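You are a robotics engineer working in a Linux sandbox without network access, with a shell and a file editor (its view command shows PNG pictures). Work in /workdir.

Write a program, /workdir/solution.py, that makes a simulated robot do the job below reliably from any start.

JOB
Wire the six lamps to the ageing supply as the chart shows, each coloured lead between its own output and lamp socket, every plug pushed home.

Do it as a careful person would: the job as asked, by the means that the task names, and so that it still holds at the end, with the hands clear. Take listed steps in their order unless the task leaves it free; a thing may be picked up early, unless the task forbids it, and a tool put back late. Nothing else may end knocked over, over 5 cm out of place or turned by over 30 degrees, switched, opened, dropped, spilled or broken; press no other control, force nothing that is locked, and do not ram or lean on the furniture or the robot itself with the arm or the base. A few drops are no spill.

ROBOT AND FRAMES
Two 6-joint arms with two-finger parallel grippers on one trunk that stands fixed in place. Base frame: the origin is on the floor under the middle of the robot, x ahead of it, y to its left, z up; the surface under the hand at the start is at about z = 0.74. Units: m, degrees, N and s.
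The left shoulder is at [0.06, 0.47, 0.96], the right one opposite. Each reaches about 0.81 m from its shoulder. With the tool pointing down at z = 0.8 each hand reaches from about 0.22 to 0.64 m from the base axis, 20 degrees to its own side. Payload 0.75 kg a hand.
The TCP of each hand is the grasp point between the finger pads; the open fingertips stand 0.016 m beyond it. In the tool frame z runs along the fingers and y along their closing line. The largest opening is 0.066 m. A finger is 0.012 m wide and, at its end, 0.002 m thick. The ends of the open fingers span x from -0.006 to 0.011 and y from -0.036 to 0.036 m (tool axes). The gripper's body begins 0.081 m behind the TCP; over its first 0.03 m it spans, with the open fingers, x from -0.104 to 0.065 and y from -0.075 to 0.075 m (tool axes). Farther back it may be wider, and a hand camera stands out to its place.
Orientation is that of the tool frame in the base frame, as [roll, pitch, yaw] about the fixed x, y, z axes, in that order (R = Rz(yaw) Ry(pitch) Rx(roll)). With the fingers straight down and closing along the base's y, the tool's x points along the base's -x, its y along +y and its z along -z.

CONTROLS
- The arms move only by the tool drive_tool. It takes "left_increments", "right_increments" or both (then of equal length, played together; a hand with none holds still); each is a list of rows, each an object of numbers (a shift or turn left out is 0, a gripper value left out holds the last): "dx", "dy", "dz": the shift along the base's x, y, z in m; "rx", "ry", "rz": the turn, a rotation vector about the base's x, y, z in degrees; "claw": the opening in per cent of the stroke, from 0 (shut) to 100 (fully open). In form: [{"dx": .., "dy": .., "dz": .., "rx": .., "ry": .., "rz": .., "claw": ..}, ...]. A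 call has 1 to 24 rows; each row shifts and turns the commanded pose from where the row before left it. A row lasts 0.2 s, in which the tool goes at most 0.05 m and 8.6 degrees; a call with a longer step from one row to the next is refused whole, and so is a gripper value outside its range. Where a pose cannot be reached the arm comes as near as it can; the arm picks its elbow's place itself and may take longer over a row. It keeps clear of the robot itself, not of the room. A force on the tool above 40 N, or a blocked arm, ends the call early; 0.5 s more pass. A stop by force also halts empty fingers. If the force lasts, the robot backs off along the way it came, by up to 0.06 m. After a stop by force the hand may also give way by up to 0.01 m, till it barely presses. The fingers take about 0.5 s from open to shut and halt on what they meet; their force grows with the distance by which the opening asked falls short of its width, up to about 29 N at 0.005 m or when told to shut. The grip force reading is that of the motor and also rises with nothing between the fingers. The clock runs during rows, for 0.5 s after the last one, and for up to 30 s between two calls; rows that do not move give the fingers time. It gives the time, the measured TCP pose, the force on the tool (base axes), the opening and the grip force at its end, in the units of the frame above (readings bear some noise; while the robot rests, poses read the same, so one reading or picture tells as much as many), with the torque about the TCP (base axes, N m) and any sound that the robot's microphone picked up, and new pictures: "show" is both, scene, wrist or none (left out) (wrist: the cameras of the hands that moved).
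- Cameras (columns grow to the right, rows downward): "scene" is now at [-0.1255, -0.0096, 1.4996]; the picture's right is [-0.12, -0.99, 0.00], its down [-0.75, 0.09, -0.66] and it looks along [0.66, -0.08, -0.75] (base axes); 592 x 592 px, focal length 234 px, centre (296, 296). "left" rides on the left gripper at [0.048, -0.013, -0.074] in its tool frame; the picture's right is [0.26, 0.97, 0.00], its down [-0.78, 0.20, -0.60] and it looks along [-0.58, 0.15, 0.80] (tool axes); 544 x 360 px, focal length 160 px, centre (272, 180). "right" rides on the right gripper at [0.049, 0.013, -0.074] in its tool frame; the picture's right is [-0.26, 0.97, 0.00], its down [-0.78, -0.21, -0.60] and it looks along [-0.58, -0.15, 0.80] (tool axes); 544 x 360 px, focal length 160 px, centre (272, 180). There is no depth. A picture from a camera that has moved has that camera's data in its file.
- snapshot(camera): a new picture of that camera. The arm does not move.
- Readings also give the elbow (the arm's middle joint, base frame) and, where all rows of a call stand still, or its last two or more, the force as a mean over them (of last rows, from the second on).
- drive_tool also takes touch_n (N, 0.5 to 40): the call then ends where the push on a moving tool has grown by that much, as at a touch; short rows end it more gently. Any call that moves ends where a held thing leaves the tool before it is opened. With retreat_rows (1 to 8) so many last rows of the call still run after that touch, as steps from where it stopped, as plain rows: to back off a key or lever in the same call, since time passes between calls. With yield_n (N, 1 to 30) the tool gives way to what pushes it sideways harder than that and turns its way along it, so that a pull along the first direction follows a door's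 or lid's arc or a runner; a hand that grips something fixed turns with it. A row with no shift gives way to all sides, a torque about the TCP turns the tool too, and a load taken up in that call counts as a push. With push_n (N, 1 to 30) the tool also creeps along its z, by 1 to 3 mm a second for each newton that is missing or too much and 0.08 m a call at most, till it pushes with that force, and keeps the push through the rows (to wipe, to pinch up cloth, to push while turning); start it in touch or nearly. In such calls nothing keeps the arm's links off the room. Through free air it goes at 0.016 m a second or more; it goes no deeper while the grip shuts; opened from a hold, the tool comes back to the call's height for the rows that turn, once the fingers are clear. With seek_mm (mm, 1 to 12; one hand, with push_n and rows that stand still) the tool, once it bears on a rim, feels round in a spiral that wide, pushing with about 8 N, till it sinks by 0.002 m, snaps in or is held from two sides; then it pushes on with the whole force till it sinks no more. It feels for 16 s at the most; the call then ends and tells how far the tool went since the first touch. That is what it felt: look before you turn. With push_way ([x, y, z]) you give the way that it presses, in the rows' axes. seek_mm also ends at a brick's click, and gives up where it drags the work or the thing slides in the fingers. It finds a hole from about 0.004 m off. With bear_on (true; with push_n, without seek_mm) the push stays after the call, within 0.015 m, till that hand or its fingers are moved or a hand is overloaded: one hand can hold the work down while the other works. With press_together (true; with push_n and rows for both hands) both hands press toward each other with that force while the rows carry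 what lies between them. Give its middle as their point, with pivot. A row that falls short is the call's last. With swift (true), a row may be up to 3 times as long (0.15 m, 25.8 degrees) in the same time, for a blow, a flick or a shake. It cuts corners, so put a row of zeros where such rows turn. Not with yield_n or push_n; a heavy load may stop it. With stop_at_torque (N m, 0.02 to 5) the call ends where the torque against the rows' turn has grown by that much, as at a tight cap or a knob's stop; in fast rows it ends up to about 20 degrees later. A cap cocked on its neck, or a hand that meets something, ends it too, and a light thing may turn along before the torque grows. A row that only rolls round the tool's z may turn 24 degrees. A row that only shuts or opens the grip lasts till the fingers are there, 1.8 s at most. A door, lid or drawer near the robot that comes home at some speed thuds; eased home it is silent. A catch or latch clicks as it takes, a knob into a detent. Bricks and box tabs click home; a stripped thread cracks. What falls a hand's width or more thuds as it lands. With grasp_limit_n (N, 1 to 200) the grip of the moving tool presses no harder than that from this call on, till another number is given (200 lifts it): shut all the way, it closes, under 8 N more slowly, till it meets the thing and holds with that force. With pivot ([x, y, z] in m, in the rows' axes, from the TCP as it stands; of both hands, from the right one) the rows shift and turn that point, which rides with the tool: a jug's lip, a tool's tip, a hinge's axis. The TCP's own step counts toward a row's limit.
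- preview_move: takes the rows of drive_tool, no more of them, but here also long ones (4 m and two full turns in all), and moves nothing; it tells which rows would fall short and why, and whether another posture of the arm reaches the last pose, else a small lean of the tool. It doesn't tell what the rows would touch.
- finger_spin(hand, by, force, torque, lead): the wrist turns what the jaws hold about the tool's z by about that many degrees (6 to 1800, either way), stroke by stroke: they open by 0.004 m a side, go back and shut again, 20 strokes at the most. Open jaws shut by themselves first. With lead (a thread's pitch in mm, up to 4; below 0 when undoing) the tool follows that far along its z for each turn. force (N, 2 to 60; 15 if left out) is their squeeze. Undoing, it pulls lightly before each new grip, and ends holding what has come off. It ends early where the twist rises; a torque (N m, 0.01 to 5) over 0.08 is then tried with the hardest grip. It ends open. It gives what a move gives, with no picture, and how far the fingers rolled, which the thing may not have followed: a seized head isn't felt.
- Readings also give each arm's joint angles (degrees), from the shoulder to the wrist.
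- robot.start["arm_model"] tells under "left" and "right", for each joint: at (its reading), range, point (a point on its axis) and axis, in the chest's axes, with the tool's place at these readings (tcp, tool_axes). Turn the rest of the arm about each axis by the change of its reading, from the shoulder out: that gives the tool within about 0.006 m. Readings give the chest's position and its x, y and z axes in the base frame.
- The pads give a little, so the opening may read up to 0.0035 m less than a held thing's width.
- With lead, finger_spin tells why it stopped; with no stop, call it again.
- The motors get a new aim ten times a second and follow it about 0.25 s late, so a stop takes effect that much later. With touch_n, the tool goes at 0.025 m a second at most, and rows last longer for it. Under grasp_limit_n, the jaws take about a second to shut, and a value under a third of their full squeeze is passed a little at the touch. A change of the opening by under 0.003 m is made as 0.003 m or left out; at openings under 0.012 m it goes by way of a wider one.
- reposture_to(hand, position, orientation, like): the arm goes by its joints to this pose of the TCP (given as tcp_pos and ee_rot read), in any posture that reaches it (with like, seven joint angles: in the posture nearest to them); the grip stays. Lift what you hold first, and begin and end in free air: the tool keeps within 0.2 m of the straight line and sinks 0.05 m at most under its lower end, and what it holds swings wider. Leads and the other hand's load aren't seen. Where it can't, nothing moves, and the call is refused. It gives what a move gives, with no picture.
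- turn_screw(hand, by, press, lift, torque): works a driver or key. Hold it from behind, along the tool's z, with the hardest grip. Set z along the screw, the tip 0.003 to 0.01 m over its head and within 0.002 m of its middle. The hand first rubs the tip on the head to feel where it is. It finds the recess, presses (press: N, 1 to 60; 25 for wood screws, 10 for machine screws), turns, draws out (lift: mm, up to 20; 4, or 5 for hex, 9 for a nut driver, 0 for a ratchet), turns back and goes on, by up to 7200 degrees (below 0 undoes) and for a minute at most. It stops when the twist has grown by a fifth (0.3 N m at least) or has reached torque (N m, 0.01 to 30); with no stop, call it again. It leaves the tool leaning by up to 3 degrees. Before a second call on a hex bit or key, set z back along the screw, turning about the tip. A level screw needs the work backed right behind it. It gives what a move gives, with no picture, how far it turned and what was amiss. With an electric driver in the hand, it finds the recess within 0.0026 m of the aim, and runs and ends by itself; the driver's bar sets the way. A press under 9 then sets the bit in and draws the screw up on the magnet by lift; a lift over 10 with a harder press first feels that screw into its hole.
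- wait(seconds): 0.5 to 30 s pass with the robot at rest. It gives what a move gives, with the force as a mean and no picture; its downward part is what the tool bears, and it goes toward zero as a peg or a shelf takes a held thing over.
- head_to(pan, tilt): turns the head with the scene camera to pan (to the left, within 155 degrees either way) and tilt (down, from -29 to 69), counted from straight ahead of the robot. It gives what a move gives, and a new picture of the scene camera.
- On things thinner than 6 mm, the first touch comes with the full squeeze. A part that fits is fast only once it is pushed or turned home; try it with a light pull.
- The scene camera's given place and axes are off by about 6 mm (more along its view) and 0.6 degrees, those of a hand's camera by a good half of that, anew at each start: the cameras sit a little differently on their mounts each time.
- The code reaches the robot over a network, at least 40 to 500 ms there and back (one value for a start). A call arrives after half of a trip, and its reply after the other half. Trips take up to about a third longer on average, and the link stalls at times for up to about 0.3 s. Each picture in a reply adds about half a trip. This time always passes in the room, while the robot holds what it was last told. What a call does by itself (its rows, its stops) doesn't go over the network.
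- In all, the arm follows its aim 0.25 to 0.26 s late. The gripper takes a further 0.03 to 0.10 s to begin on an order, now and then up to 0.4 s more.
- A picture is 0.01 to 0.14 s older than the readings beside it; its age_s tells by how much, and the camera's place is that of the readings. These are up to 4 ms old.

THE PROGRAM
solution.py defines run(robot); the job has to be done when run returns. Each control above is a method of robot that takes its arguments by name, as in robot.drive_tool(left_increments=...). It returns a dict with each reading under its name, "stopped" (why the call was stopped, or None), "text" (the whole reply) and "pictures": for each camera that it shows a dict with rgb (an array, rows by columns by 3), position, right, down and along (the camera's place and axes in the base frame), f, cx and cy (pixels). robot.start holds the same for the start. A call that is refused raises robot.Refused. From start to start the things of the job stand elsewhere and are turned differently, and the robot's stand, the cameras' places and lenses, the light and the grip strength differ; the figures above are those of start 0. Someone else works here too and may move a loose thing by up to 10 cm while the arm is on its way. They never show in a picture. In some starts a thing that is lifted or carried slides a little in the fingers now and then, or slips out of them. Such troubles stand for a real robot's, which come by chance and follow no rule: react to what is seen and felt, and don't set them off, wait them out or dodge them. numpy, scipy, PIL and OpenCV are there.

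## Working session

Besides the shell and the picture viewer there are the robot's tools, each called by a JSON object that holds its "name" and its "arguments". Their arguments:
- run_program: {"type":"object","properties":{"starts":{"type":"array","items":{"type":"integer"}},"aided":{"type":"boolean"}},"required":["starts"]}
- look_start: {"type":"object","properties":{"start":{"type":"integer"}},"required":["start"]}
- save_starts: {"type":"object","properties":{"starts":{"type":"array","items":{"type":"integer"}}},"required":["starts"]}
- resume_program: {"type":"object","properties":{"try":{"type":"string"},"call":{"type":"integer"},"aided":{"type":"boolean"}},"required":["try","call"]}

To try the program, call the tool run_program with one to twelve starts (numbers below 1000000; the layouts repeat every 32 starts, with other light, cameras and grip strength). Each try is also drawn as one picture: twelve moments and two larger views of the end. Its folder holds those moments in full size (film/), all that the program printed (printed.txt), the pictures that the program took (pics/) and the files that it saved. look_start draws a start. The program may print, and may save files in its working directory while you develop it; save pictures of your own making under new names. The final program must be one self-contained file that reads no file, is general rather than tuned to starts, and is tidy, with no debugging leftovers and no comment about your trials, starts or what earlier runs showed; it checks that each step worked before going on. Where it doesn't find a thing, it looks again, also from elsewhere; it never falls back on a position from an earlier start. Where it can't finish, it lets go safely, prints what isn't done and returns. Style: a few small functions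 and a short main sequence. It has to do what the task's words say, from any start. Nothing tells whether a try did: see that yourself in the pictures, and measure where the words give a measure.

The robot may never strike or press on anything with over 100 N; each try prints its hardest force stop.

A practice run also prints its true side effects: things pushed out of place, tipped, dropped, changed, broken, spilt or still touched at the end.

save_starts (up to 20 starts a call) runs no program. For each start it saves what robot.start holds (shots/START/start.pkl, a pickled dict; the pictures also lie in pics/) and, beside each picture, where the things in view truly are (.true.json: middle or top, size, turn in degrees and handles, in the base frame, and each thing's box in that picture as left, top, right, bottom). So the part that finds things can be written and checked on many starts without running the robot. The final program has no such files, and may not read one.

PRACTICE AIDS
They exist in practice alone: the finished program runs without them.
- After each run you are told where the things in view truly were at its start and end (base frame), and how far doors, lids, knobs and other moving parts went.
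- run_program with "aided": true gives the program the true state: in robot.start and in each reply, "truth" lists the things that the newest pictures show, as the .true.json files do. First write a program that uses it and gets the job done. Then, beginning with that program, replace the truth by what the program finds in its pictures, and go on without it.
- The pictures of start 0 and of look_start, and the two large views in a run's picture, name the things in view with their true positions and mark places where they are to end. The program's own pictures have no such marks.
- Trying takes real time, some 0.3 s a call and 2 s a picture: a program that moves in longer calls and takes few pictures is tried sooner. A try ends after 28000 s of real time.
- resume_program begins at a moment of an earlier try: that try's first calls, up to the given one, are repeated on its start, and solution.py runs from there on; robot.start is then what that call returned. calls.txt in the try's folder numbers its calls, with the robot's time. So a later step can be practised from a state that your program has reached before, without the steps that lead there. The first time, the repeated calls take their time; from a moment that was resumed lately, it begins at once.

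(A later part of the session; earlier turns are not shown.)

```bash
cd /workdir && cat src/10_geom.py src/30_arm.py src/40_cell.py
```

```text
"""Wire six lamps to the ageing supply.

All places are in the station's frame: the origin lies on the bench under the middle of the
supply's front, x points into the supply, y to the left and z up. Lengths are in metres.
"""
import contextlib
import functools
import itertools

import cv2
import numpy as np
from scipy.ndimage import gaussian_filter1d
from scipy.optimize import linear_sum_assignment
from scipy.spatial.transform import Rotation

MM = 0.001
BENCH_Z = 0.74
OPENING = 24 * MM
CABLE_Z = 2.5 * MM
SOCKET_Z = 40 * MM
SOCKET_Y = dict(zip("123456ABCDEF", MM * np.array(
    [125, 75, 25, -25, -75, -125, 414.4, 320.2, 226.1, -226.1, -320.2, -414.4])))


class Trouble(Exception):
    """A step did not work; the caller may look again and retry."""


# ---------------------------------------------------------------- geometry

def rotation(vector):
    return cv2.Rodrigues(np.array(vector, float))[0]


def rotvec(matrix):
    return Rotation.from_matrix(matrix).as_rotvec()


def frame(place=(0, 0, 0), turn=np.eye(3)):
    pose = np.eye(4)
    pose[:3, :3], pose[:3, 3] = turn, place
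    return pose


def turned(axis, degrees):
    return frame(turn=rotation(np.eye(3)["xyz".index(axis)] * np.radians(degrees)))


def apply(pose, points):
    return np.asarray(points) @ pose[:3, :3].T + pose[:3, 3]


def nudged(pose, step):
    """The pose shifted by step[:3] and turned about its own origin by step[3:]."""
    return frame(pose[:3, 3] + step[:3], rotation(step[3:]) @ pose[:3, :3])


def gap(pose, goal):
    """The step that nudges pose onto goal."""
    return np.r_[goal[:3, 3] - pose[:3, 3], rotvec(goal[:3, :3] @ pose[:3, :3].T)]


def shifted(pose, x=0.0, y=0.0, z=0.0):
    return frame((x, y, z)) @ pose


def slopes(function, size):
    """Numerical derivative at zero, with the argument's index last."""
    base = function(np.zeros(size))
    return np.stack([(function(step) - base) / 1e-5 for step in 1e-5 * np.eye(size)], -1)


def spread(shift, turn, about=np.eye(4)):
    """Covariance of a pose from its deviations in mm and degrees along the axes of about."""
    carry = np.kron(np.eye(2), about[:3, :3])
    carry[:3, 3:] = np.cross(about[:3, 3], about[:3, :3].T).T
    return carry @ np.diag(np.r_[np.ones(3) * shift * MM, np.radians(np.ones(3) * turn)] ** 2) @ carry.T


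def unit(vectors):
    return vectors / (np.linalg.norm(vectors, axis=-1, keepdims=True) + 1e-12)


def tool_pose(place, heading=0.0, tilt=0.0, lean=0.0):
    """Fingers down, tilted towards the heading and leant about it."""
    return (frame(place) @ turned("z", heading) @ turned("x", lean) @ turned("y", -tilt)
            @ frame(turn=np.diag([-1.0, 1.0, -1.0])))



# ---------------------------------------------------------------- fingers

FINGER_EDGES = MM * np.array([[(6.8, 0.2, 17.2), (-1.7, 0.0, 16.9)], [(-1.7, 0.0, 16.9), (-13.1, 3.3, -14.1)],
                              [(7.8, 2.1, 17.5), (14.0, 16.0, -13.7)]])
FINGER_HULLS = [MM * np.array(hull) for hull in (
    [(6.8, 0, 17.2), (-1.7, 0, 17), (7.8, 2.1, 17.5), (-28, 6.8, -34.5), (-29, 8, -58), (14, 5, -14),
     (12.5, 16, -14), (20, 6.5, -44), (15, 30, -37.5)],
    [(12.5, 6.5, -19), (15.5, 5, -24), (22, 6, -36.5), (11, 18, -18), (14, 20, -24), (21, 24, -36), (25, 31, -44)],
    [(24, 10, -42), (24, 28.5, -50), (19, 22.5, -83.5), (24.5, 20.5, -70.5), (-14.5, 7, -70), (-21, 8, -56.5)])]


def on_finger(points, side, opening):
    return points * [1, side, 1] + [0, side * opening / 2, 0]


def finger_mask(view, mount, opening, sides=(1, -1)):
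    mask = np.zeros(view.rgb.shape[:2], np.uint8)
    for side, hull in itertools.product(sides, FINGER_HULLS):
        pixels = view.project(on_finger(hull, side, opening), mount) - 0.5
        cv2.fillConvexPoly(mask, cv2.convexHull(np.round(pixels * 8).astype(np.int32)), 1, shift=3)
    return mask.astype(np.float32)


def fit_mount(view, opening):
    """Shift view.pose, the camera's pose on the tool, till the fingertips lie where they show."""
    rows = []
    for side, (edge, count) in itertools.product((1, -1), zip(FINGER_EDGES, (4, 10, 10))):
        a, b = on_finger(edge, side, opening)
        for t in np.linspace(0.25, 0.75 if count < 10 else 1, count):
            point = a + t * (b - a)
            rows.append((point, unit(b - a), unit(point - on_finger(np.array([4, 2, 0]) * MM, side, opening))))
    points, *outward = np.moveaxis(np.array(rows), 1, 0)
    grey = view.rgb.max(-1)
    soft = np.minimum(cv2.GaussianBlur(grey, (0, 0), 1), 110)
    pixels, normals = edge_normals(view, points, outward)
    span = np.arange(-14, 14.1) * MM
    shifts = np.stack(np.meshgrid(span, span, span[::2]), -1).reshape(-1, 3) @ view.pose[:3, :3].T
    moved = view.project(points - shifts[:, None])
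    contrast = sample(soft, moved + 1.5 * normals) - sample(soft, moved - 1.5 * normals)
    view.pose = shifted(view.pose, *shifts[contrast.sum(1).argmax()])
    for reach in (3, 2, 1.5):
        pixels, normals = edge_normals(view, points, outward)
        found, rises = find_edges(grey, pixels, normals, reach)

        def misses(step):
            return ((view.project(points - step) - found) * normals).sum(1)[rises > 8]

        step, _ = robust_step(misses(np.zeros(3)), slopes(misses, 3), np.zeros(3), np.eye(3) * 1e-4, reach / 3)
        view.pose = shifted(view.pose, *step)
    return (np.abs(misses(step * 0)) < 0.8).sum() > 0.7 * len(points)


# ---------------------------------------------------------------- room to move

def skeleton(sections):
    """Points along the edges of a solid given by its sections (z, x0, x1, y0, y1) in mm."""
    corners = np.array([[(x0, y0, z), (x1, y0, z), (x1, y1, z), (x0, y1, z)] for z, x0, x1, y0, y1 in sections])
    t = np.linspace(0, 1, 6)[:, None, None, None]
    along = corners[:-1] * t + corners[1:] * (1 - t)
    around = corners * t + np.roll(corners, 1, 1) * (1 - t)
    return MM * np.vstack([along.reshape(-1, 3), around.reshape(-1, 3)])


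FINGER = skeleton([(17.3, -2, 7.8, 0, 2), (-14, -15, 14, 3, 16), (-44, -29, 25, 6, 31), (-81, -21, 25, 7, 25)])
HAND = np.vstack([skeleton([(z, *spans) for z in heights]) for heights, spans in (
    ((-81, -111), (-30, 30, -75, 75)), ((-81, -125), (-104, -30, -22, 22)),
    ((-70, -105), (35, 65, -30, 30)), ((-111, -230), (-35, 35, -45, 45)))])
FIXTURES = MM * np.array(  # supply, racks, lamps and what stands behind them
    [[(0, -165, 0), (200, 165, 107)], [(0, -461, 0), (200, 461, 90)], [(9, 180, 0), (200, 461, 136)],
     [(9, -461, 0), (200, -180, 136)], [(110, -900, 0), (400, 900, 400)]])
DECK_EDGE = (0.193, 0.826)  # x and z, in the base frame, that keep the hand off the robot's own deck


def fingers_at(opening):
    return np.vstack([on_finger(FINGER, side, opening) for side in (1, -1)])


def clearance(tool, opening, plugged=()):
    """The gripper's distance from the fixtures and the plugged plugs, and its body's from the bench."""
    plugs = [[(-0.045, SOCKET_Y[name] - 0.007, 0.032), (0, SOCKET_Y[name] + 0.007, 0.047)] for name in plugged]
    boxes = np.concatenate([FIXTURES, np.reshape(plugs, (-1, 2, 3))])
    points = apply(tool, np.vstack([HAND, fingers_at(opening)]))
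    outside = np.maximum(np.maximum(boxes[:, :1] - points, points - boxes[:, 1:]), 0)
    return min(np.linalg.norm(outside, axis=-1).min(), points[:len(HAND), 2].min() - 0.012)


# ---------------------------------------------------------------- arms

JOINTS = [0, 1, 3, 4, 5, 6]
ROW_KEYS = ("dx", "dy", "dz", "rx", "ry", "rz")
FULL_OPENING = 66 * MM
STIFFNESS = np.array([60, 290, 250, 35, 110, 30])  # N m per radian
FRICTION = np.radians([0.11, 0.62, 0.34, 0.26, 0.28, 0.25])  # by how much a joint trails its aim


def rows_for(step, stride=0.045):
    step = np.r_[step[:3], np.degrees(step[3:])]
    count = int(max(np.linalg.norm(step[:3]) / stride, np.linalg.norm(step[3:]) / 8)) + 1
    return [dict(zip(ROW_KEYS, (step / count).tolist()))] * count


class Arm:
    """One arm: its kinematics, a running calibration against the station, and its moves.

    The calibration is a Kalman filter over the joints' zero errors (6), the base's pose (6),
    the camera's turn on its mount (3) and a local rest error (6) that fades as the hand travels.
    """
    REST_ERROR = spread(0.7, 0.15)

    def __init__(self, robot, name, reply):
        self.robot, self.name = robot, name
        self.side = 1 if name == "left" else -1
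        model, chest = robot.start["arm_model"][name], np.array(robot.start["chest position"])
        self.zero = np.radians(np.array(model["at"])[JOINTS])
        self.limits = np.radians(np.array(model["range"])[JOINTS]).T
        self.pivots = np.array(model["point"])[JOINTS] + chest
        self.axes = unit(np.array(model["axis"])[JOINTS])
        self.tcp = frame(model["tcp"] + chest, Rotation.from_matrix(np.array(model["tool_axes"]).T).as_matrix())
        self.base = frame((0, 0, -BENCH_Z))
        self.errors = np.zeros(21)
        self.doubt = np.diag(np.r_[np.radians([1, 1, 1, 2.5, 2.5, 2.5]) ** 2, np.diag(spread(
            (15, 15, 3), (0.2, 0.2, 0.7))), np.radians([0.35] * 3) ** 2, np.diag(self.REST_ERROR)])
        self.lag, self.heard = np.zeros(6), ""
        self.read(reply)
        self.mount = np.linalg.inv(self.chain(self.q)[0]) @ View(robot.start["pictures"][name]).stated
        self.fixed_at = self.pose

    def chain(self, q):
        """The tool's pose in the base frame at these joint angles, and its Jacobian."""
        pose, pivots, axes = np.eye(4), [], []
        for pivot, axis, angle in zip(self.pivots, self.axes, q - self.zero):
            pivots.append(apply(pose, pivot))
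            axes.append(pose[:3, :3] @ axis)
            turn = rotation(axis * angle)
            pose = pose @ frame(pivot - turn @ pivot, turn)
        pose = pose @ self.tcp
        return pose, np.c_[np.cross(axes, pose[:3, 3] - np.array(pivots)), axes].T

    def solve(self, goal, q):
        """Joint angles near q that put the chain at goal, and by how much they miss."""
        for _ in range(40):
            pose, jacobian = self.chain(q)
            miss = gap(pose, goal)
            if np.abs(miss).max() < 1e-5:
                break
            step = np.linalg.solve(jacobian.T @ jacobian + 1e-5 * np.eye(6), jacobian.T @ miss)
            q = np.clip(q + step * min(1, 0.4 / np.abs(step).max()), *self.limits)
        return q, np.abs(miss).max()

    def true_pose(self, q, errors=None):
        errors = self.errors if errors is None else errors
        return nudged(nudged(self.base, errors[6:12]) @ self.chain(q + errors[:6])[0], errors[15:])

    def joints_for(self, goal, near):
        base = nudged(self.base, self.errors[6:12])
        q, miss = self.solve(np.linalg.inv(base) @ nudged(goal, -self.errors[15:]), near + self.errors[:6])
        return q - self.errors[:6], miss

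    def reach(self, goal):
        """Joint angles that put the tool at goal with some range to spare, or None."""
        local = np.linalg.inv(nudged(self.base, self.errors[6:12])) @ goal
        wrist = apply(local, (0, 0, -0.2)) - self.pivots[1]
        if not 0.2 < np.linalg.norm(wrist) < 0.585:
            return None
        waist = -self.side * np.arctan2(wrist[1], wrist[0])
        roll = np.angle(np.exp(1j * (waist + self.side * np.arctan2(-local[0, 1], local[1, 1]))))
        q, miss = self.joints_for(goal, np.array([waist, 0.1, 1.5, 0, 1.4, roll]))
        spare = min((q - self.limits[0]).min(), (self.limits[1] - q).min())
        if miss > 1e-4 or spare < 0.1 or q[4] < 0.3 or abs(q[3]) > 1.6:
            return None
        hand = np.vstack([apply(pose, np.vstack([HAND, fingers_at(OPENING)])) for pose in (local, self.chain(q)[0])])
        return q if (hand[:, ::2] > DECK_EDGE).any(1).all() else None

    @property
    def pose(self):
        return self.true_pose(self.q)

    @property
    def shoulder(self):
        return apply(self.base, self.pivots[1])

    def camera(self, errors=None):
        errors = self.errors if errors is None else errors
        return self.true_pose(self.q, errors) @ self.mount @ frame(turn=rotation(errors[12:15]))

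    def read(self, reply):
        self.heard += reply.get("heard") or ""
        turn = Rotation.from_euler("xyz", reply[self.name + "_ee_rot"], degrees=True).as_matrix()
        q = np.radians(np.array(reply[self.name + "_joint angles"])[JOINTS])
        pose, jacobian = self.chain(q)
        weights = np.array([1e4] * 3 + [1e3] * 3)
        a = jacobian * weights[:, None]
        miss = gap(pose, frame(reply[self.name + "_tcp_pos"], turn)) * weights
        self.q = q + np.linalg.solve(a.T @ a + 1e6 * np.eye(6), a.T @ miss)
        self.opening = reply[self.name + "_grip_width"]
        self.force = np.array(reply[self.name + "_contact_force"])

    def drive(self, rows, **options):
        try:
            reply = self.robot.drive_tool(**{self.name + "_increments": rows}, **options)
        except self.robot.Refused as refusal:
            raise Trouble(f"the {self.name} arm refused a move: {refusal}") from None
        self.read(reply)
        if reply["stopped"]:
            self.lag = np.zeros(6)
            raise Trouble(reply["stopped"])

    def path(self, start, goal, stride=0.03):
        """Joint angles from start to goal; the hand goes straight and turns as the joints would."""
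        a, b = self.true_pose(start)[:3, 3], self.true_pose(goal)[:3, 3]
        count = int(max(np.linalg.norm(b - a) / stride, np.degrees(np.abs(goal - start).max()) / 7)) + 1
        qs = []
        for t in np.arange(1, count) / count:
            q = start + t * (goal - start)
            straight, miss = self.joints_for(frame(a + t * (b - a), self.true_pose(q)[:3, :3]), q)
            qs.append(straight if miss < 1e-3 else q)
        return qs + [goal]

    def follow(self, qs):
        """Drive through joint angles, leading each joint by the lag that its friction causes."""
        start, lag, rows = self.q, self.lag, []
        aim = self.chain(start + lag)[0]
        for before, q in zip(qs, qs[1:]):
            lag = np.where(np.abs(q - before) > 1e-4, np.sign(q - before) * FRICTION, lag)
            step = gap(aim, self.chain(q + lag)[0])
            aim = nudged(aim, step)
            rows += rows_for(step)
        for k in range(0, len(rows), 24):
            self.drive(rows[k:k + 24])
        note("follow", (self.name, start, self.lag, qs[-1], lag, self.q, len(rows)))  #DEV
        stuck = (np.abs(self.q - start) < np.radians(0.06)) & (np.abs(qs[-1] - start) < np.radians(1.5))
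        self.lag = np.clip(np.where(stuck, lag + qs[-1] - self.q, lag), -FRICTION, FRICTION)

    def move(self, *goals, stride=0.03):
        """Go straight through nearby poses."""
        qs = [self.q]
        for goal in goals:
            qs += self.path(qs[-1], self.joints_for(goal, qs[-1])[0], stride)
        self.follow(qs)

    def travel(self, goal, plugged=()):
        """Go to a pose, giving the fixtures as wide a berth as it takes."""
        end = self.reach(goal)
        if end is None:
            raise Trouble(f"the {self.name} arm does not reach there")
        need = min(0.012, 0.7 * min(clearance(pose, self.opening, plugged) for pose in (self.pose, goal)))
        for back in (0, 0.03, 0.06, 0.1, 0.14):
            stops = [self.joints_for(shifted(self.true_pose(q), -back, 0, 0.6 * back), q)[0] for q in (self.q, end)]
            qs = [self.q]
            for stop in (stops if back else []) + [end]:
                qs += self.path(qs[-1], stop)
            if min(clearance(self.true_pose(q), self.opening, plugged) for q in qs) >= need:
                return self.follow(qs)
        raise Trouble(f"there is no free way for the {self.name} arm")

    def steer(self, lag, stride=0.015):
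        """Set by how much the joints' aim lies ahead of where they stand."""
        aim = self.q + lag
        self.drive(rows_for(gap(self.chain(self.q + self.lag)[0], self.chain(aim)[0]), stride))
        self.lag = aim - self.q

    def nudge(self, step, force=0.0, point=np.zeros(3)):
        """Shift the aim by a small step, and on till the soft joints push a tool point along x with more force."""
        lever = np.cross(self.pose[:3, :3] @ point, [1, 0, 0])
        load = np.kron(np.eye(2), self.base[:3, :3].T) @ np.r_[1, 0, 0, lever] * force
        change = self.joints_for(shifted(self.pose, *step), self.q)[0] - self.q
        self.steer(self.lag + change + self.chain(self.q)[1].T @ load / STIFFNESS, 0.005 if force else 0.015)

    def slacken(self):
        """Stop pressing, but do not pull."""
        self.steer(np.clip(self.lag, -0.7 * FRICTION, 0.7 * FRICTION))

    def creep(self, goal, axis, count, point=np.zeros(3)):
        """Bring a tool point to goal in even steps along an axis, halving the sideways error at each."""
        for left in range(count, 0, -1):
            self.nudge((goal - apply(self.pose, point)) * np.where(np.arange(3) == axis, 1 / left, 0.55))
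            say('creep', (apply(self.pose, point) - goal) * 1000)  #DEV
        return goal - apply(self.pose, point)

    def grip(self, opening, force=200):
        self.drive([{"claw": 100 * opening / FULL_OPENING}, {}], grasp_limit_n=force)

    def look(self):
        view = View(self.robot.snapshot(camera=self.name)["pictures"][self.name], self.camera())
        view.hidden = finger_mask(view, np.linalg.inv(self.pose) @ view.pose, self.opening)
        return view

    def calibrate(self, view):
        """Correct the calibration by the station's front in this picture; tells if it was seen."""
        travel = gap(self.fixed_at, self.pose)
        keep = np.exp(-np.linalg.norm(travel[:3]) / 0.15 - np.linalg.norm(travel[3:]) / 0.7)
        fade = np.r_[np.ones(15), np.full(6, keep)]
        self.errors, self.doubt = self.errors * fade, self.doubt * np.outer(fade, fade)
        self.doubt[15:, 15:] += (1 - keep ** 2) * self.REST_ERROR + spread(0.1, 0.02)
        self.fixed_at = self.pose
        view.pose = expected = self.camera()
        slope = slopes(lambda step: gap(expected, self.camera(self.errors + step)), 21)
        doubt = slope @ self.doubt @ slope.T
        lost = np.trace(doubt[:3, :3]) > (7 * MM) ** 2
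        if lost:
            match_rings(view, doubt)
        left, shows, found = fit_front(view, doubt, expected, (5, 4, 3, 2, 1.5) if lost else (4, 3, 2, 1.5))
        good = found.sum() >= max(150 if lost else 25, 0.45 * shows.sum())
        note("calibrate", self, view, expected, shows, found, good)  #DEV
        if good:
            gain = self.doubt @ slope.T @ np.linalg.inv(doubt)
            self.errors = self.errors + gain @ gap(expected, view.pose)
            self.doubt = self.doubt - gain @ (doubt - left) @ gain.T
        view.pose = self.camera()
        return good


# ---------------------------------------------------------------- the work cell

class Cell:
    """The robot, its calibrated arms and what has been plugged so far."""

    def __init__(self, robot):
        self.robot, self.chart = robot, {}
        self.plugged, self.home = {}, set()  # the colour in each socket; where the plug was seen to be home
        self.goes, self.failures = dict.fromkeys(HUES, 0), dict.fromkeys(HUES, 0)
        self.arms = [Arm(robot, name, robot.start) for name in ("left", "right")]
        self.scene, self.dice = None, np.random.default_rng(0)

    def anchor(self, colour):
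        """The socket that holds an end of this lead, or None."""
        return next((socket for socket in self.plugged if self.plugged[socket] == colour), None)

    def popped(self):
        return any("pop" in arm.heard for arm in self.arms)

    def nearest(self, y):
        """The arms, the one whose shoulder is nearer to this y first."""
        return sorted(self.arms, key=lambda arm: abs(arm.shoulder[1] - y))

    def park(self, *arms):
        for arm in arms or self.arms:
            home = arm.base @ tool_pose((0.36, arm.side * 0.5, BENCH_Z + 0.26))
            if np.linalg.norm(gap(arm.pose, home)[:3]) > 0.04:
                arm.travel(home, self.plugged)

    def go(self, arm, goal):
        self.park(*[other for other in self.arms if other is not arm])
        arm.travel(goal, self.plugged)

    def fits(self, arm, tool, opening=OPENING, margin=7 * MM, but=None):
        plugged = [name for name in self.plugged if name != but]
        return clearance(tool, opening, plugged) > margin and arm.reach(tool) is not None

    def near(self, arm, place, heading=0.0, tilt=25.0):
        """A tool pose to look from, drawn towards the arm's shoulder till it is within reach."""
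        for draw, less, lean in itertools.product(np.arange(0, 0.5, 0.03), (0, 10, 20), (0, -15)):
            way = unit((arm.shoulder - place) * [0.3, 1, 0])
            tool = tool_pose(place + draw * way, heading, tilt - less, arm.side * lean)
            if self.fits(arm, tool, FULL_OPENING, 0.012):
                return tool
        raise Trouble(f"the {arm.name} arm cannot look there")

    def survey(self):
        self.park()
        return View(self.robot.snapshot(camera="scene")["pictures"]["scene"], self.scene)

    def look(self, arm):
        """A hand camera's picture that also serves to correct the arm's calibration."""
        view = arm.look()
        arm.calibrate(view)
        return view


def find_station(cell):
    """With the hands out of the way, find the station and read its chart till two looks agree."""
    for arm in cell.arms:
        arm.move(tool_pose((0.36, arm.side * 0.5, 0.26)))
    charts = []
    for pan, tilt in ((0, 45), (0, 50), (5, 48), (-5, 52), (10, 50), (-10, 46), (0, 54), (0, 40)):
        view = View(cell.robot.head_to(pan=pan, tilt=tilt)["pictures"]["scene"])
        with contextlib.suppress(Trouble):
            station = locate_station(view)
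            charts.append(read_chart(view))
            say("station", station[:3, 3] * 1000, charts[-1]); note("station", station)  #DEV
            if charts[-1] in charts[:-1]:
                cell.scene, cell.chart = view.pose, charts[-1]
                for arm in cell.arms:
                    arm.base = np.linalg.inv(station)
                    arm.fixed_at = arm.pose
                return
    raise Trouble("the supply and its chart could not be made out")


def calibrate_arm(cell, arm):
    """Show the hand camera its own fingers and the station's front from several sides."""
    mounted, fixes = False, 0
    for x, y, z, heading, tilt in 2 * [(-0.12, 0.15, 0.18, -10, 45), (-0.09, 0.03, 0.13, -20, 40),
                                       (-0.09, 0.32, 0.15, -20, 30), (-0.07, 0.2, 0.11, 15, 30)]:
        with contextlib.suppress(Trouble):
            cell.go(arm, cell.near(arm, (x, arm.side * y, z), arm.side * heading, tilt))
        if not mounted:
            view = arm.look()
            view.pose = arm.mount
            mounted = fit_mount(view, arm.opening)
            arm.mount = view.pose if mounted else arm.mount
            say("mount", mounted)  #DEV
        fixes += mounted and arm.calibrate(arm.look())
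        if fixes == 4:
            return
    raise Trouble(f"the {arm.name} hand camera could not be calibrated")
```

```bash
cd /workdir && cat src/60_grip.py src/70_handle.py
```

```text
# ---------------------------------------------------------------- choosing grips

TILT = 27


def grip_pose(thing, style, floor, opening=14 * MM):
    """The tool astride the thing's origin, with its lower fingertip at the floor's height."""
    swivel, tilt, lean = style
    tool = tool_pose(thing[:3, 3], heading_of(thing) + swivel, tilt, lean)
    lowest = apply(tool, fingers_at(opening))[:, 2].min()
    return tool @ frame((0, 0, (floor - lowest) / tool[2, 2]))


def plug_grip(plug, style, high=False):
    """A grip on a plug; a high one keeps the fingertips above the cables."""
    swivel, tilt, lean = style
    tilt += np.clip(pitch_of(plug) - 4, 0, 18) * np.cos(np.radians(swivel))
    floor = max(middle_of(plug)[2] - 6.5 * MM, 5.5 * MM if high else 1.5 * MM)
    return grip_pose(plug @ PINCH, (swivel, tilt, lean), floor)


def awkwardness(style):
    swivel, tilt, lean = style
    return abs((swivel + 90) % 180 - 90) / 12 + abs(tilt - TILT) / 16 + (lean / 12) ** 2 + (swivel > 90) / 2


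STYLES = sorted(itertools.product((0, 15, -15, 30, -30, 180, 165, 195, 150, 210), (TILT, 34, 21, 10, 0, -12),
                                  (0, 10, -10, 20, -20)), key=awkwardness)
DIRECT_STYLES = [style for style in STYLES if style[0] < 90 and style[1] > 20]
HELD = np.linalg.inv(plug_grip(lying(0, 0, 0), STYLES[0])) @ lying(0, 0, 0)
SEAT_TURNS = sorted(itertools.product((0, 10, -10, 20, -20, 30, -30), (0, 3, -3, 6, -6)),
                    key=lambda turn: abs(turn[0]) + 5 * abs(turn[1]))


def can_grip(cell, arm, tool):
    return all(cell.fits(arm, shifted(tool, z=z)) for z in (0, 0.05))


def choose_seat(cell, arm, socket, held, turns=SEAT_TURNS):
    """The plug's seat, rolled and a little pitched so that the hand fits there, or None."""
    for roll, pitch in turns:
        seat = seat_of(socket, roll) @ turned("y", pitch)
        tool = seat @ np.linalg.inv(held)
        if cell.fits(arm, tool, margin=2 * MM, but=socket) and arm.reach(shifted(tool, -0.05)) is not None:
            return seat
    return None


def direct_grips(cell, plug, socket, styles=DIRECT_STYLES):
    """For each arm that can take the plug straight to the socket: cost, arm and style."""
    for arm in cell.arms:
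        seats = {}
        for tilt in {style[1] for style in styles}:
            held = np.linalg.inv(plug_grip(lying(0, 0, 0), (0, tilt, 0))) @ lying(0, 0, 0)
            seats[tilt] = choose_seat(cell, arm, socket, held, [turn for turn in SEAT_TURNS if not turn[1]])
        for style in styles:
            if seats[style[1]] is not None and can_grip(cell, arm, plug_grip(plug, style)):
                stretch = max(abs(arm.shoulder[1] - SOCKET_Y[socket]) - 0.47, 0)
                yield awkwardness(style) + 3 * abs(seats[style[1]][2, 1]) + 20 * stretch, arm, style
                break


def choose_grip(cell, plug, socket):
    """The cheapest grip as cost, arm, style and whether it serves for plugging in.

    There is none for a plug that lies beneath a plugged one."""
    ends = apply(plug, [(0, 0, 0), (-0.03, 0, 0)])
    if any(x > -0.055 and abs(y - SOCKET_Y[name]) < 0.022 for x, y, _ in ends for name in cell.plugged):
        return None
    options = [(*option, True) for option in direct_grips(cell, plug, socket)]
    for arm in cell.arms if not options or min(option[0] for option in options) > 4 else ():
        style = next((style for style in STYLES if can_grip(cell, arm, plug_grip(plug, style))), None)
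        if style is not None:
            options.append((4 + awkwardness(style), arm, style, False))
    return min(options, key=lambda option: option[0], default=None)


# ---------------------------------------------------------------- handling plugs

FINGERTIP = np.array([2.5 * MM, 0, 12 * MM])
PIN_TIP = np.array([PIN, 0, 0])


def close_on(arm, tool, least, most, short=3.5 * MM, steps=5):
    """Sink onto a grip pose, or a little short of it, and shut the fingers; checks the width of what they hold."""
    left = arm.creep(apply(tool, FINGERTIP), 2, steps, FINGERTIP)
    say("sunk", left * 1000, arm.force)  #DEV
    if abs(left[2]) > short or np.linalg.norm(left[:2]) > 6 * MM:
        raise Trouble("something is in the fingers' way")
    arm.grip(0)
    say("closed", left * 1000, arm.opening, arm.force)  #DEV
    if not least < arm.opening < most:
        raise Trouble(f"the fingers hold {arm.opening / MM:.0f} mm")


def release(arm):
    arm.grip(OPENING)
    arm.move(arm.pose @ frame((0, 0, -0.012)), shifted(arm.pose, -0.01, 0, 0.035), stride=0.012)


def hover_over(cell, colour, plug, socket):
    """Bring a hand over a plug, following it if it lies elsewhere by then."""
    for _ in range(3):
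        choice = choose_grip(cell, plug, socket)
        if choice is None:
            raise Trouble(f"there is no room to grip the {colour} plug")
        _, arm, style, direct = choice
        say("pick", arm.name, style, direct, pm(plug))  #DEV
        cell.go(arm, shifted(plug_grip(plug, style), z=0.05))
        arm.grip(OPENING + 14 * MM * abs(np.sin(np.radians(style[0]))))
        view = hide_plugged(cell, cell.look(arm))
        before, plug = plug, sight_plug(view, colour, plug, bold=cell.goes[colour] > 5)
        if plug is None:
            raise Trouble(f"no {colour} plug lies there")
        within_reach = alike(before, plug, 0.025, 25) and can_grip(cell, arm, plug_grip(plug, style))
        if within_reach or alike(before, plug, 4 * MM, 6):
            return arm, style, direct, plug, view
    raise Trouble(f"the {colour} plug could not be approached")


def lift(cell, arm, plug):
    """Raise a gripped plug, after drawing its pin from under any cable that it could hook."""
    drawn = shifted(arm.pose, *(-16 * MM * plug[:2, 0]), 2 * MM)
    drawn = drawn if cell.fits(arm, drawn, margin=4 * MM) else arm.pose
    back = min(-0.07 - drawn[0, 3], 0)
    arm.move(drawn, shifted(drawn, back / 2, 0, 0.015), shifted(drawn, back, 0, 0.05), stride=0.02)


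def pick_plug(cell, colour, plug, socket):
    """Take a plug off the bench. Returns the arm, the plug's pose on it and if it can go straight in."""
    arm, style, direct, plug, view = hover_over(cell, colour, plug, socket)
    high = cable_beside(view, plug)
    parting = frame((0, -5.2 * MM * twin_side(view, colour, plug), 0))  # a finger goes between two plugs
    say("EVENT twin") if parting[1, 3] else None  #DEV
    arm.move(shifted(plug_grip(plug @ parting, style), z=0.022))
    closer = sight_plug(hide_plugged(cell, cell.look(arm)), colour, plug, bold=False)
    if closer is not None and alike(closer, plug, 0.012, 32):
        plug = closer
    elif cell.goes[colour] < 3:
        raise Trouble(f"the {colour} plug is hidden or has moved")
    say("high", high)  #DEV
    close_on(arm, plug_grip(plug @ parting, style, high), *PLUG_WIDTHS, short=(3 if high else 5.5) * MM)
    held = np.linalg.inv(arm.pose) @ plug
    lift(cell, arm, plug)
    held, sure = sight_held(cell, arm, colour, held)
    return arm, held, direct and sure


def beyond(places, lamp):
    """How far places lie outward of a lamp's socket, as seen from the supply."""
    return (places[..., 1] - SOCKET_Y[lamp]) * np.sign(SOCKET_Y[lamp])


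def lay_down(cell, arm, colour, held, socket, scene, aside=False):
    """Lay the held plug on a free spot from which it can be taken straight to the socket.

    Laid aside, it keeps clear of where the cable will hang from the lead's lamp."""
    spots = np.array(list(itertools.product(np.arange(-0.2, -0.09, 0.02), np.arange(-0.54, 0.55, 0.03),
                                            (0, 30, -30, 60, -60))))
    places = np.c_[spots[:, :2], 0 * spots[:, 0]]
    cost = (25 * crowding(scene, places) + 2 * np.linalg.norm(places - middle_of(arm.pose @ held), axis=1)
            + 2 * np.abs(places[:, 1] - SOCKET_Y[socket]) - 2 * places[:, 0] + np.abs(spots[:, 2]) / 150)
    if aside:
        cost += 5 * ((places[:, 0] > -0.15) | (beyond(places, cell.chart[colour][1]) < 0.08))
    if cell.anchor(colour):
        cost[np.hypot(places[:, 0], places[:, 1] - SOCKET_Y[cell.anchor(colour)]) > 0.36] = np.inf
    order = [k for k in np.argsort(cost) if cost[k] < np.inf]
    for easy, k in itertools.product((DIRECT_STYLES[:4], None), order):
        plug = lying(*spots[k]) @ np.linalg.inv(PINCH)
        tool = plug @ np.linalg.inv(held)
        tool = shifted(tool, z=max(2 * MM - apply(tool, fingers_at(14 * MM))[:, 2].min(), 1.5 * MM))
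        if can_grip(cell, arm, tool) and (easy is None or any(direct_grips(cell, plug, socket, easy))):
            say("lay down", spots[k], easy is None)  #DEV
            cell.go(arm, shifted(tool, z=0.05))
            arm.move(shifted(tool, z=0.015))
            arm.creep(tool[:3, 3], 2, 2)
            return release(arm)
    raise Trouble(f"there is no spot for the {colour} plug")


def push(arm, held):
    """Push the plug along its socket with rising force, then slacken; tells whether it snapped home."""
    tip, since = apply(held, PIN_TIP), len(arm.heard)
    force, more, step = 0, 0, 3 * MM
    with contextlib.suppress(Trouble):
        while force + more <= 18 and np.linalg.norm(arm.force) < 36 and apply(arm.pose, tip)[0] < 0.018:
            before, home = apply(arm.pose, tip)[0], "snap" in arm.heard[since:]
            arm.nudge((min(step, 1.5 * MM) if home else step, 0, 0), 0 if home else more, tip)
            force, step = force + more, np.clip(apply(arm.pose, tip)[0] - before, 0, 3 * MM)
            more = 3 if step < MM else 0
            say("push", force, pm(arm.pose @ held), arm.force, arm.heard[since:])  #DEV
            if home:
                break
        arm.slacken()
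    say("pushed", force, pm(arm.pose @ held), arm.force, arm.heard[since:])  #DEV
    return "snap" in arm.heard[since:] and "pop" not in arm.heard[since:]


def plug_in(cell, arm, colour, held, socket):
    """Bring the held plug to its socket and push it home. Returns the hold if that did not work."""
    seat = choose_seat(cell, arm, socket, held)
    if seat is None:
        return held
    cell.go(arm, shifted(seat, -0.08, 0, 0.02) @ np.linalg.inv(held))
    for rise in (0, 0, 1.2 * MM, -1.2 * MM):
        mouth = seat[:3, 3] + [0, 0, rise]
        held, sure = sight_held(cell, arm, colour, held)
        seat = choose_seat(cell, arm, socket, held)
        if not sure or seat is None:
            break
        arm.move(shifted(seat, -0.045) @ np.linalg.inv(held))
        arm.creep(mouth - [0.022, 0, 0], 0, 2, apply(held, PIN_TIP))
        held, sure = sight_held(cell, arm, colour, held)
        if sure and (arm.pose @ held)[:3, 0] @ seat[:3, 0] > np.cos(np.radians(4)):
            left = arm.creep(mouth - [4 * MM, 0, 0], 0, 4, apply(held, PIN_TIP))
            for x in (3 * MM, 2 * MM):
                if np.linalg.norm(left[1:]) > 0.6 * MM:
                    left = arm.creep(mouth - [x, 0, 0], 0, 1, apply(held, PIN_TIP))
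            if push(arm, held):
                cell.plugged[socket] = colour
                return release(arm)
            say("touch")  #DEV
        arm.move(shifted(arm.pose, -0.065 - (arm.pose @ held)[0, 3]), stride=0.015)
    return held


def take_plugged(arm, tool):
    arm.grip(OPENING)
    arm.move(shifted(tool, z=0.022))
    close_on(arm, tool, *PLUG_WIDTHS)


def arm_for(cell, socket):
    """The nearer arm that can hold a plug in this socket, and that plug's seat."""
    for arm in cell.nearest(SOCKET_Y[socket]):
        seat = choose_seat(cell, arm, socket, HELD)
        if seat is not None:
            return arm, seat
    raise Trouble(f"socket {socket} is out of reach")


def unplug(cell, arm, plug, socket, tool):
    """Draw a plug out, stroke its pin down the panel to clear any cable from the socket, and set it down."""
    say("EVENT pull" + socket)  #DEV
    take_plugged(arm, shifted(tool, *(middle_of(plug) - middle_of(seat_of(socket)))))
    heard = arm.heard
    arm.move(shifted(arm.pose, -0.02), stride=0.01)
    arm.heard = heard  # that pop was meant
    del cell.plugged[socket]
    top = shifted(tool, -PIN - 1.5 * MM, 0, 0.01)
    for drop in (0.035, 0.028, 0.02):
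        if cell.fits(arm, shifted(top, z=-drop), margin=2 * MM):
            arm.move(shifted(top, -5 * MM))
            arm.creep(top[:3, 3], 0, 2)
            arm.creep(top[:3, 3] - [0, 0, drop], 2, 5)
            break
    arm.move(shifted(arm.pose, -0.06), stride=0.015)
    let_go(cell)


def check_socket(cell, socket, allowed=1.5 * MM):
    """Look at a plugged plug; tells whether it was home at first sight.

    If it stands off it is pushed again or, that failing, drawn out to start afresh."""
    arm, seat = arm_for(cell, socket)
    tool, colour, depth, untouched = seat @ np.linalg.inv(HELD), cell.plugged[socket], np.inf, True
    for back, up in ((0.01, 0.035), (0.02, 0.06), (0.01, 0.035)):
        if depth < np.inf:
            say("EVENT reseat")  #DEV
            untouched, allowed = False, allowed + 0.3 * MM
            take_plugged(arm, shifted(tool, -depth))
            push(arm, HELD)
            release(arm)
        if np.linalg.norm(gap(arm.pose, shifted(tool, -back, 0, up))[:3]) > 0.012:
            cell.go(arm, shifted(tool, -back, 0, up))
        view = cell.look(arm)
        plug = sight_plugged(view, colour, socket)
        depth, blocked = stand_off(plug, socket), pinched(view, plug, socket)
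        say("EVENT pinch") if blocked else None  #DEV
        if depth < allowed and not blocked:
            cell.home.add(socket)
            return untouched
    if plug is None:
        say("EVENT out" + socket)  #DEV
        del cell.plugged[socket]
    elif (blocked or depth > 2.6 * MM) and cell.goes[colour] < 20:
        unplug(cell, arm, plug, socket, tool)
    return False


def let_go(cell):
    """Set down whatever is held, open the fingers and rise clear."""
    for arm in cell.arms:
        try:
            tip = apply(arm.pose, fingers_at(14 * MM))[:, 2].min()
            if 2 * MM < arm.opening < 19 * MM and 8 * MM < tip < 0.15:
                back = min(0, -0.1 - arm.pose[0, 3])
                arm.move(shifted(arm.pose, back), shifted(arm.pose, back, 0, 8 * MM - tip), stride=0.015)
            if tip < 0.15:
                release(arm)
        except Trouble:
            with contextlib.suppress(Trouble):
                release(arm)
```

```bash
cd /workdir && cat src/50_see.py
```

```text
# ---------------------------------------------------------------- seeing plugs

PINCH = frame((-12.4 * MM, 0, 0))  # the point on a plug where the fingers take it
SIGHT_LINE = PINCH @ turned("y", 35)  # its x runs along the hand camera's view of a held plug
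ON_BENCH = spread((5, 5, 1), (10, 5, 10))
IN_HAND = spread((1, 0.4, 0.6), (1, 2.5, 1), SIGHT_LINE)
SLIPPED = spread((2, 0.5, 2), (2, 5, 1.5), SIGHT_LINE)
IN_SOCKET = spread((4, 0.3, 0.3), (12, 1, 1))
ASKEW = spread((2, 4, 4), (15, 10, 10))


def seat_of(socket, roll=0.0):
    return frame((0, SOCKET_Y[socket], SOCKET_Z)) @ turned("x", roll)


def hide_plugged(cell, view):
    for socket in cell.plugged:
        view.hidden = painted(view, view.hidden, apply(seat_of(socket), np.vstack(PLUG_PARTS) * [1.2, 1.3, 1.3]), 1)
    return view


def distance(plug, other):
    return np.linalg.norm(middle_of(plug) - middle_of(other))


def alike(plug, other, shift, degrees):
    return distance(plug, other) < shift and plug[:3, 0] @ other[:3, 0] > np.cos(np.radians(degrees))


def fit_loose(view, colour, guess):
    """Fit a plug near a guess: lying flat or, twisted by its cable, on an edge or on its nose."""
    best = fit_plug(view, colour, guess, ON_BENCH)
    for pitch, roll in itertools.product((0, 14, 30), (0, 30, -30)):
        if best[1] < 0.8:
            start = lying(*middle_of(guess)[:2], heading_of(guess)) @ frame((13 * MM, 0, 0.7 * MM))
            start = start @ turned("y", pitch) @ turned("x", roll)
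            towards = view.pose[:3, 3] - middle_of(start)
            start = shifted(start, *(towards / towards[2] * [1, 1, 0] * (middle_of(start)[2] - LYING_Z)))
            plug, share = fit_plug(view, colour, start, ON_BENCH, (7, 5, 3, 2, 1.5))
            best = max(best, (plug, share - pitch / 300), key=lambda fit: fit[1])
    return best


def painted(view, image, points, value):
    """A copy of a picture with the outline of these points filled in."""
    return cv2.fillConvexPoly(image.copy(), cv2.convexHull(view.project(points).astype(np.int32)), value)


def trailing(view, colour, plug):
    """How much more of the lead's colour shows behind a plug's body than ahead of it."""
    amount = painted(view, colourness(view, colour, strict=True) * (1 - view.hidden), apply(plug, PLUG_PARTS[0]), 0)
    spots = MM * np.array([[(end * x - 13.6, y, -2) for x in range(17, 44, 2) for y in range(-6, 7, 2)]
                           for end in (-1, 1)])
    behind, ahead = sample(amount, view.project(apply(plug, spots))).mean(1)
    return behind - ahead


def loose_plugs(view, colour, guesses=(), least=0.58):
    """The plugs that a hand camera's picture confirms, each with the share of its outline seen.

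    A lesser share will do for one that lies where it was expected."""
    starts = [*guesses, *(plug for _, plug in search_plugs(view, colour, 2))]
    starts += [plug @ frame((-27 * MM, 0, 0)) @ turned("z", 180) for plug in starts]
    found, fits = [], [fit_loose(view, colour, start) for start in starts]
    for plug, share in sorted(fits, key=lambda fit: -fit[1] - 0.4 * trailing(view, colour, fit[0])):
        expected = any(distance(plug, guess) < 12 * MM for guess in guesses)
        if share > (least if expected else 0.72) and -15 < pitch_of(plug) < 45 \
                and all(distance(plug, other) > 11 * MM for _, other in found):
            found.append((share, plug))
    return found


def sight_plug(view, colour, guess, bold):
    """The plug nearest to the guess in a hand camera's picture, or None. A bold look makes do with less."""
    found = loose_plugs(view, colour, [guess], 0.4 if bold else 0.58)
    say("sight", *[f"{s:.2f}{pm(p)}" for s, p in found])  #DEV
    plug = min(found, key=lambda find: distance(find[1], guess) - 0.05 * find[0], default=(0, None))[1]
    if plug is not None and covered(view, colour, plug):
        raise Trouble(f"a cable lies over the {colour} plug")
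    return plug


def sweep(cell, colour):
    """Look for a lead's loose plugs with the hand cameras, all along the bench."""
    for y, arm in itertools.product((0.1, 0.3, 0.48), cell.arms):
        cell.go(arm, cell.near(arm, (-0.22, arm.side * y, 0.13), tilt=0))
        arm.grip(FULL_OPENING)
        found = loose_plugs(hide_plugged(cell, cell.look(arm)), colour)
        say("sweep", arm.name, y, *[pm(p) for _, p in found])  #DEV
        if found:
            return found
    raise Trouble(f"no loose {colour} plug was found")


def find_plugs(cell, colour, scene):
    """The loose plugs of a lead in the scene picture, each with its score."""
    return [find for find in search_plugs(scene, colour, 1 if cell.anchor(colour) else 2) if find[0] > 0.6]


def lead_places(scene, colour):
    """The places on the bench, 2 mm apart, that have a lead's colour."""
    x, y = np.meshgrid(np.arange(-0.29, 0, 2 * MM), np.arange(-0.62, 0.62, 2 * MM))
    places = np.stack([x, y, 0 * x + CABLE_Z], -1)
    return places[sample(colourness(scene, colour, strict=True), scene.project(places)) > 0.3]


def clutter(view):
    """How strongly each pixel has the colour of any lead."""
    return np.max([colourness(view, colour, strict=True) for colour in HUES], 0) * (1 - view.hidden)


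def crowding(view, places):
    """How densely leads lie around each place."""
    around = MM * np.array([(x, y, 0) for x in range(-24, 25, 4) for y in range(-24, 25, 4)])
    return sample(clutter(view), view.project(places[:, None] + around)).mean(1)


def covered(view, colour, plug):
    """Whether another lead lies over a plug, where the fingers would carry it along."""
    inside = painted(view, 0 * view.hidden, apply(plug, PLUG_PARTS[0] * [0.65, 0.8, 0.8]), 1)
    others = np.max([colourness(view, other, strict=True) for other in HUES if other != colour], 0)
    say("cover", round(((others > 0.5) * inside * (1 - view.hidden)).sum() / max(inside.sum(), 1), 2))  #DEV
    return ((others > 0.5) * inside * (1 - view.hidden)).sum() > 0.08 * inside.sum()


def cable_beside(view, plug):
    """Whether a cable lies where the fingers would come down."""
    spots = MM * np.array([[(x, side * y, 0) for x in range(-20, -4, 2)] for side in (1, -1) for y in range(9, 16)])
    spots = apply(lying(*plug[:2, 3], heading_of(plug)), spots) * [1, 1, 0] + [0, 0, CABLE_Z]
    amount = painted(view, clutter(view), apply(plug, PLUG_PARTS[0] * [1, 1.2, 1.2]), 0)
    return (sample(amount, view.project(spots)) > 0.5).sum() > 5


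def twin_side(view, colour, plug):
    """1 or -1 if the lead's other plug lies close by this one's left or right, else 0."""
    spots = MM * np.array([[(x, side * y, 4) for x in range(-20, -4, 2) for y in range(12, 17)] for side in (1, -1)])
    pixels = view.project(apply(lying(*plug[:2, 3], heading_of(plug)), spots))
    return (sample(colourness(view, colour, strict=True), pixels).mean(1) > 0.45) @ [1, -1]


def squared(held):
    """A plug's pose on the tool once the pads have centred it and set it square."""
    along = unit(held[:3, 0] * [1, 0, 1])
    across = np.array([0, -np.sign(along[0]), 0])
    pinch = frame((held @ PINCH)[:3, 3] * [1, 0, 1], np.c_[along, across, np.cross(along, across)])
    return pinch @ np.linalg.inv(PINCH)


def sight_held(cell, arm, colour, held):
    """The held plug's pose on the tool; it may have turned or slid since it was last seen.

    A plug that is held over its corners counts as square to the fingers, as its pin is round."""
    if not PLUG_WIDTHS[0] < arm.opening < PLUG_WIDTHS[1]:
        raise Trouble(f"the {colour} plug has slipped out")
    view = cell.look(arm)
    view.hidden = finger_mask(view, np.linalg.inv(arm.pose) @ view.pose, arm.opening, (-arm.side,))
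    corner = np.interp(arm.opening / MM, (12, 14.5, 16, 16.9), (0, 13, 26, 45))

    def best(moves, covariance):
        options = []
        for (x, z, pitch), roll in itertools.product(moves, {corner, -corner} if corner > 4 else {0}):
            start = squared(held) @ PINCH @ frame((x * MM, 0, z * MM)) @ turned("y", pitch) @ np.linalg.inv(PINCH)
            plug, share = fit_plug(view, colour, arm.pose @ start @ turned("x", roll), covariance)
            options.append((share - np.hypot(x, z) / 100 - abs(pitch) / 300, plug @ turned("x", -roll)))
        return max(options, key=lambda option: option[0])

    share, plug = best([(0, 0, 0), (0, 0, -10)], IN_HAND)
    if share < 0.6:
        other = best(itertools.product((0, -5, 5), (0, -3, 3), (0, -15, 15, -30)), SLIPPED)
        share, plug = other if other[0] > share + 0.05 else (share, plug)
    say("held", pm(np.linalg.inv(HELD) @ np.linalg.inv(arm.pose) @ plug), round(share, 2), "at", pm(plug))  #DEV
    note("held", dict(colour=colour, plug=plug, tool=arm.pose, before=held, share=share, opening=arm.opening))  #DEV
    return np.linalg.inv(arm.pose) @ plug, share > 0.45


def sight_plugged(view, colour, socket):
    """The pose of the plug that sits in a socket or hangs askew by it, or None."""
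    fits = [fit_plug(view, colour, shifted(seat_of(socket, roll), x * MM), IN_SOCKET)
            for x in (0, -4, -8) for roll in (0, -22, 22, 45)]
    if max(share for _, share in fits) < 0.7:
        for y, z, yaw, pitch in itertools.product((0, -9, 9), (0, -7), (0, -20, 20), (0, -20)):
            start = shifted(seat_of(socket), -4 * MM, y * MM, z * MM) @ turned("z", yaw) @ turned("y", pitch)
            plug, share = fit_plug(view, colour, start, ASKEW)
            fits.append((plug, share - 0.15))
    plug, share = max(fits, key=lambda fit: fit[1])
    say("seated", socket, pm(np.linalg.inv(seat_of(socket)) @ plug), round(share, 2))  #DEV
    return plug if share > 0.5 and plug[0, 3] > -0.012 else None


def stand_off(plug, socket):
    """How far a plug whose pin is in a socket stands off the panel; infinite for any other."""
    if plug is None or not alike(shifted(plug, -plug[0, 3]), seat_of(socket), 4.5 * MM, 11):
        return np.inf
    return -plug[0, 3]


def pinched(view, plug, socket):
    """Whether a plug stands off the panel with a cable close by its face."""
    if not 1.2 * MM < stand_off(plug, socket) < np.inf:
        return False
    hidden = cv2.dilate(painted(view, view.hidden, apply(plug, np.vstack(PLUG_PARTS)), 1), np.ones((5, 5)))
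    around = [[apply(seat_of(socket, angle), (0, 0, -radius * MM)) for angle in range(-140, 141, 5)]
              for radius in np.arange(12, 14.6, 0.5)]
    pixels = view.project(np.array(around))
    tints = np.log(sample(view.rgb, pixels)[sample(hidden, pixels, outside=1) < 0.01] + 10)
    return len(tints) > 20 and np.sum(np.ptp(tints - np.median(tints, 0), axis=1) > 0.3) >= 8
```

```bash
cd /workdir && ls runs | tail -15 && cat dev/mkres.py && cat dev/seg.sh && cat dev/scm.py && grep -n "^tug \|=====" runs/031_start224/printed.txt | head -50
```

```text
030_start210
030_start216
030_start217
031_start224
031_start227
031_start229
031_start230
031_start232
031_start233
031_start238
031_start239
031_start241
031_start243
031_start244
031_start247
"""mkres.py RUN.start 'plugged sockets' 'code' : write exp/res.py, a run() that picks up a resumed state"""
from lib import *
R=Run(sys.argv[1]); s=R.log[0][2]
def plain(v):
    if isinstance(v,dict): return {k:plain(x) for k,x in v.items()}
    return v.tolist() if isinstance(v,np.ndarray) else v
first={k:plain(s[k]) for k in s if k not in('truth','text')}
open('/workdir/exp/res.py','w').write(f'''
_FIRST = {first!r}
def run(robot):
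    for p in _FIRST["pictures"].values(): p["rgb"] = np.zeros((2, 2, 3))
    now, robot.start = robot.wait(seconds=0.5), _FIRST
    cell = Cell(robot)
    for arm in cell.arms:
        arm.read(now)
        if arm.pose[2, 3] < 0.2: arm.move(shifted(arm.pose, -0.05, 0, 0.08))
    find_station(cell)
    cell.plugged = {{s: c for c, ss in cell.chart.items() for s in ss if s in {sys.argv[2]!r}}}
    for arm in cell.arms:
        arm.grip(FULL_OPENING)
        calibrate_arm(cell, arm)
    {sys.argv[3]}
    attempt(cell, Cell.park)
    report(cell)
''')
#!/bin/bash
# seg.sh RUN START from to [exclude regex]
f=$(ls -d /workdir/runs/$(printf %03d $1)_start$2)/dev.txt
awk -v a=$3 -v b=$4 '{n=substr($1,2)+0; if(n>=a&&n<=b)print}' $f | grep -Ev "${5:- cal | creep}" | sed 's/  */ /g; s/\[ /[/g' | cut -c1-190
"""scm.py cols RUN.start:call,call... : rectified scene pictures at or after these calls, with tug marks"""
from lib import *
import re
cols=int(sys.argv[1]); ims=[]; res=0.0017 if cols<3 else 0.0022
for a in sys.argv[2:]:
    name,_,calls=a.partition(':'); R=Run(name)
    sc=sorted((c,ix) for ix,c in R.call.items() if ix[0]=='scene')
    v0=R.view([ix for k,ix,d in R.notes if k=='station'][-1]); locate_station(v0); lines=open(R.dir+'/dev.txt').read().split('\n')
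    tr=[(R.call[ix],d) for k,ix,d in R.notes if k=='trace']
    for c in map(int,calls.split(',')):
        call,ix=[(a,b) for a,b in sc if a<=c][-1]; nxt=next((a for a,b in sc if a>call),1e9)
        v=R.view(ix,v0.pose)
        y,x=np.meshgrid(np.arange(.6,-.6,-res),np.arange(.07,-.31,-res))
        im=sample(v.rgb,v.project(np.stack([x,y,0*x],-1)),how=cv2.INTER_CUBIC).clip(0,255).astype('u1')
        P=lambda p:(int((.6-p[1])/res),int((.07-p[0])/res))
        for l in lines:
            m=re.match(r'\[(\d+)\] (tug by|tug \w+|pick \w+ \(.*?\) \w+|lay down) \[(.*?)\]',l)
            if m and call<=int(m[1])<nxt:
                p=np.array(m[3].split(),float)/(1 if 'lay' in m[2] else 1000)
                if m[2]=='tug by': cv2.arrowedLine(im,P(at),P(at+p),(255,0,255),1,cv2.LINE_AA,tipLength=.1)
                else: at=p[:3]; cv2.circle(im,P(at),9 if 'pick' in m[2] else 4,(0,0,0) if 'lay' in m[2] else (255,0,255),1,cv2.LINE_AA)
        for t,d in tr:
            if call<=t<nxt:
                for p in d['path'][::3]: cv2.circle(im,P(p),0,(0,0,0),-1)
        cv2.putText(im,f'{name}@{call}',(5,im.shape[0]-6),0,.5,(255,255,0)); ims.append(Image.fromarray(im))
stack(ims,cols)
```

```bash
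cd /workdir && grep -n "tug \|=====\|TROUBLE" runs/031_start238/printed.txt | head -80
```

```text
(no output)
```

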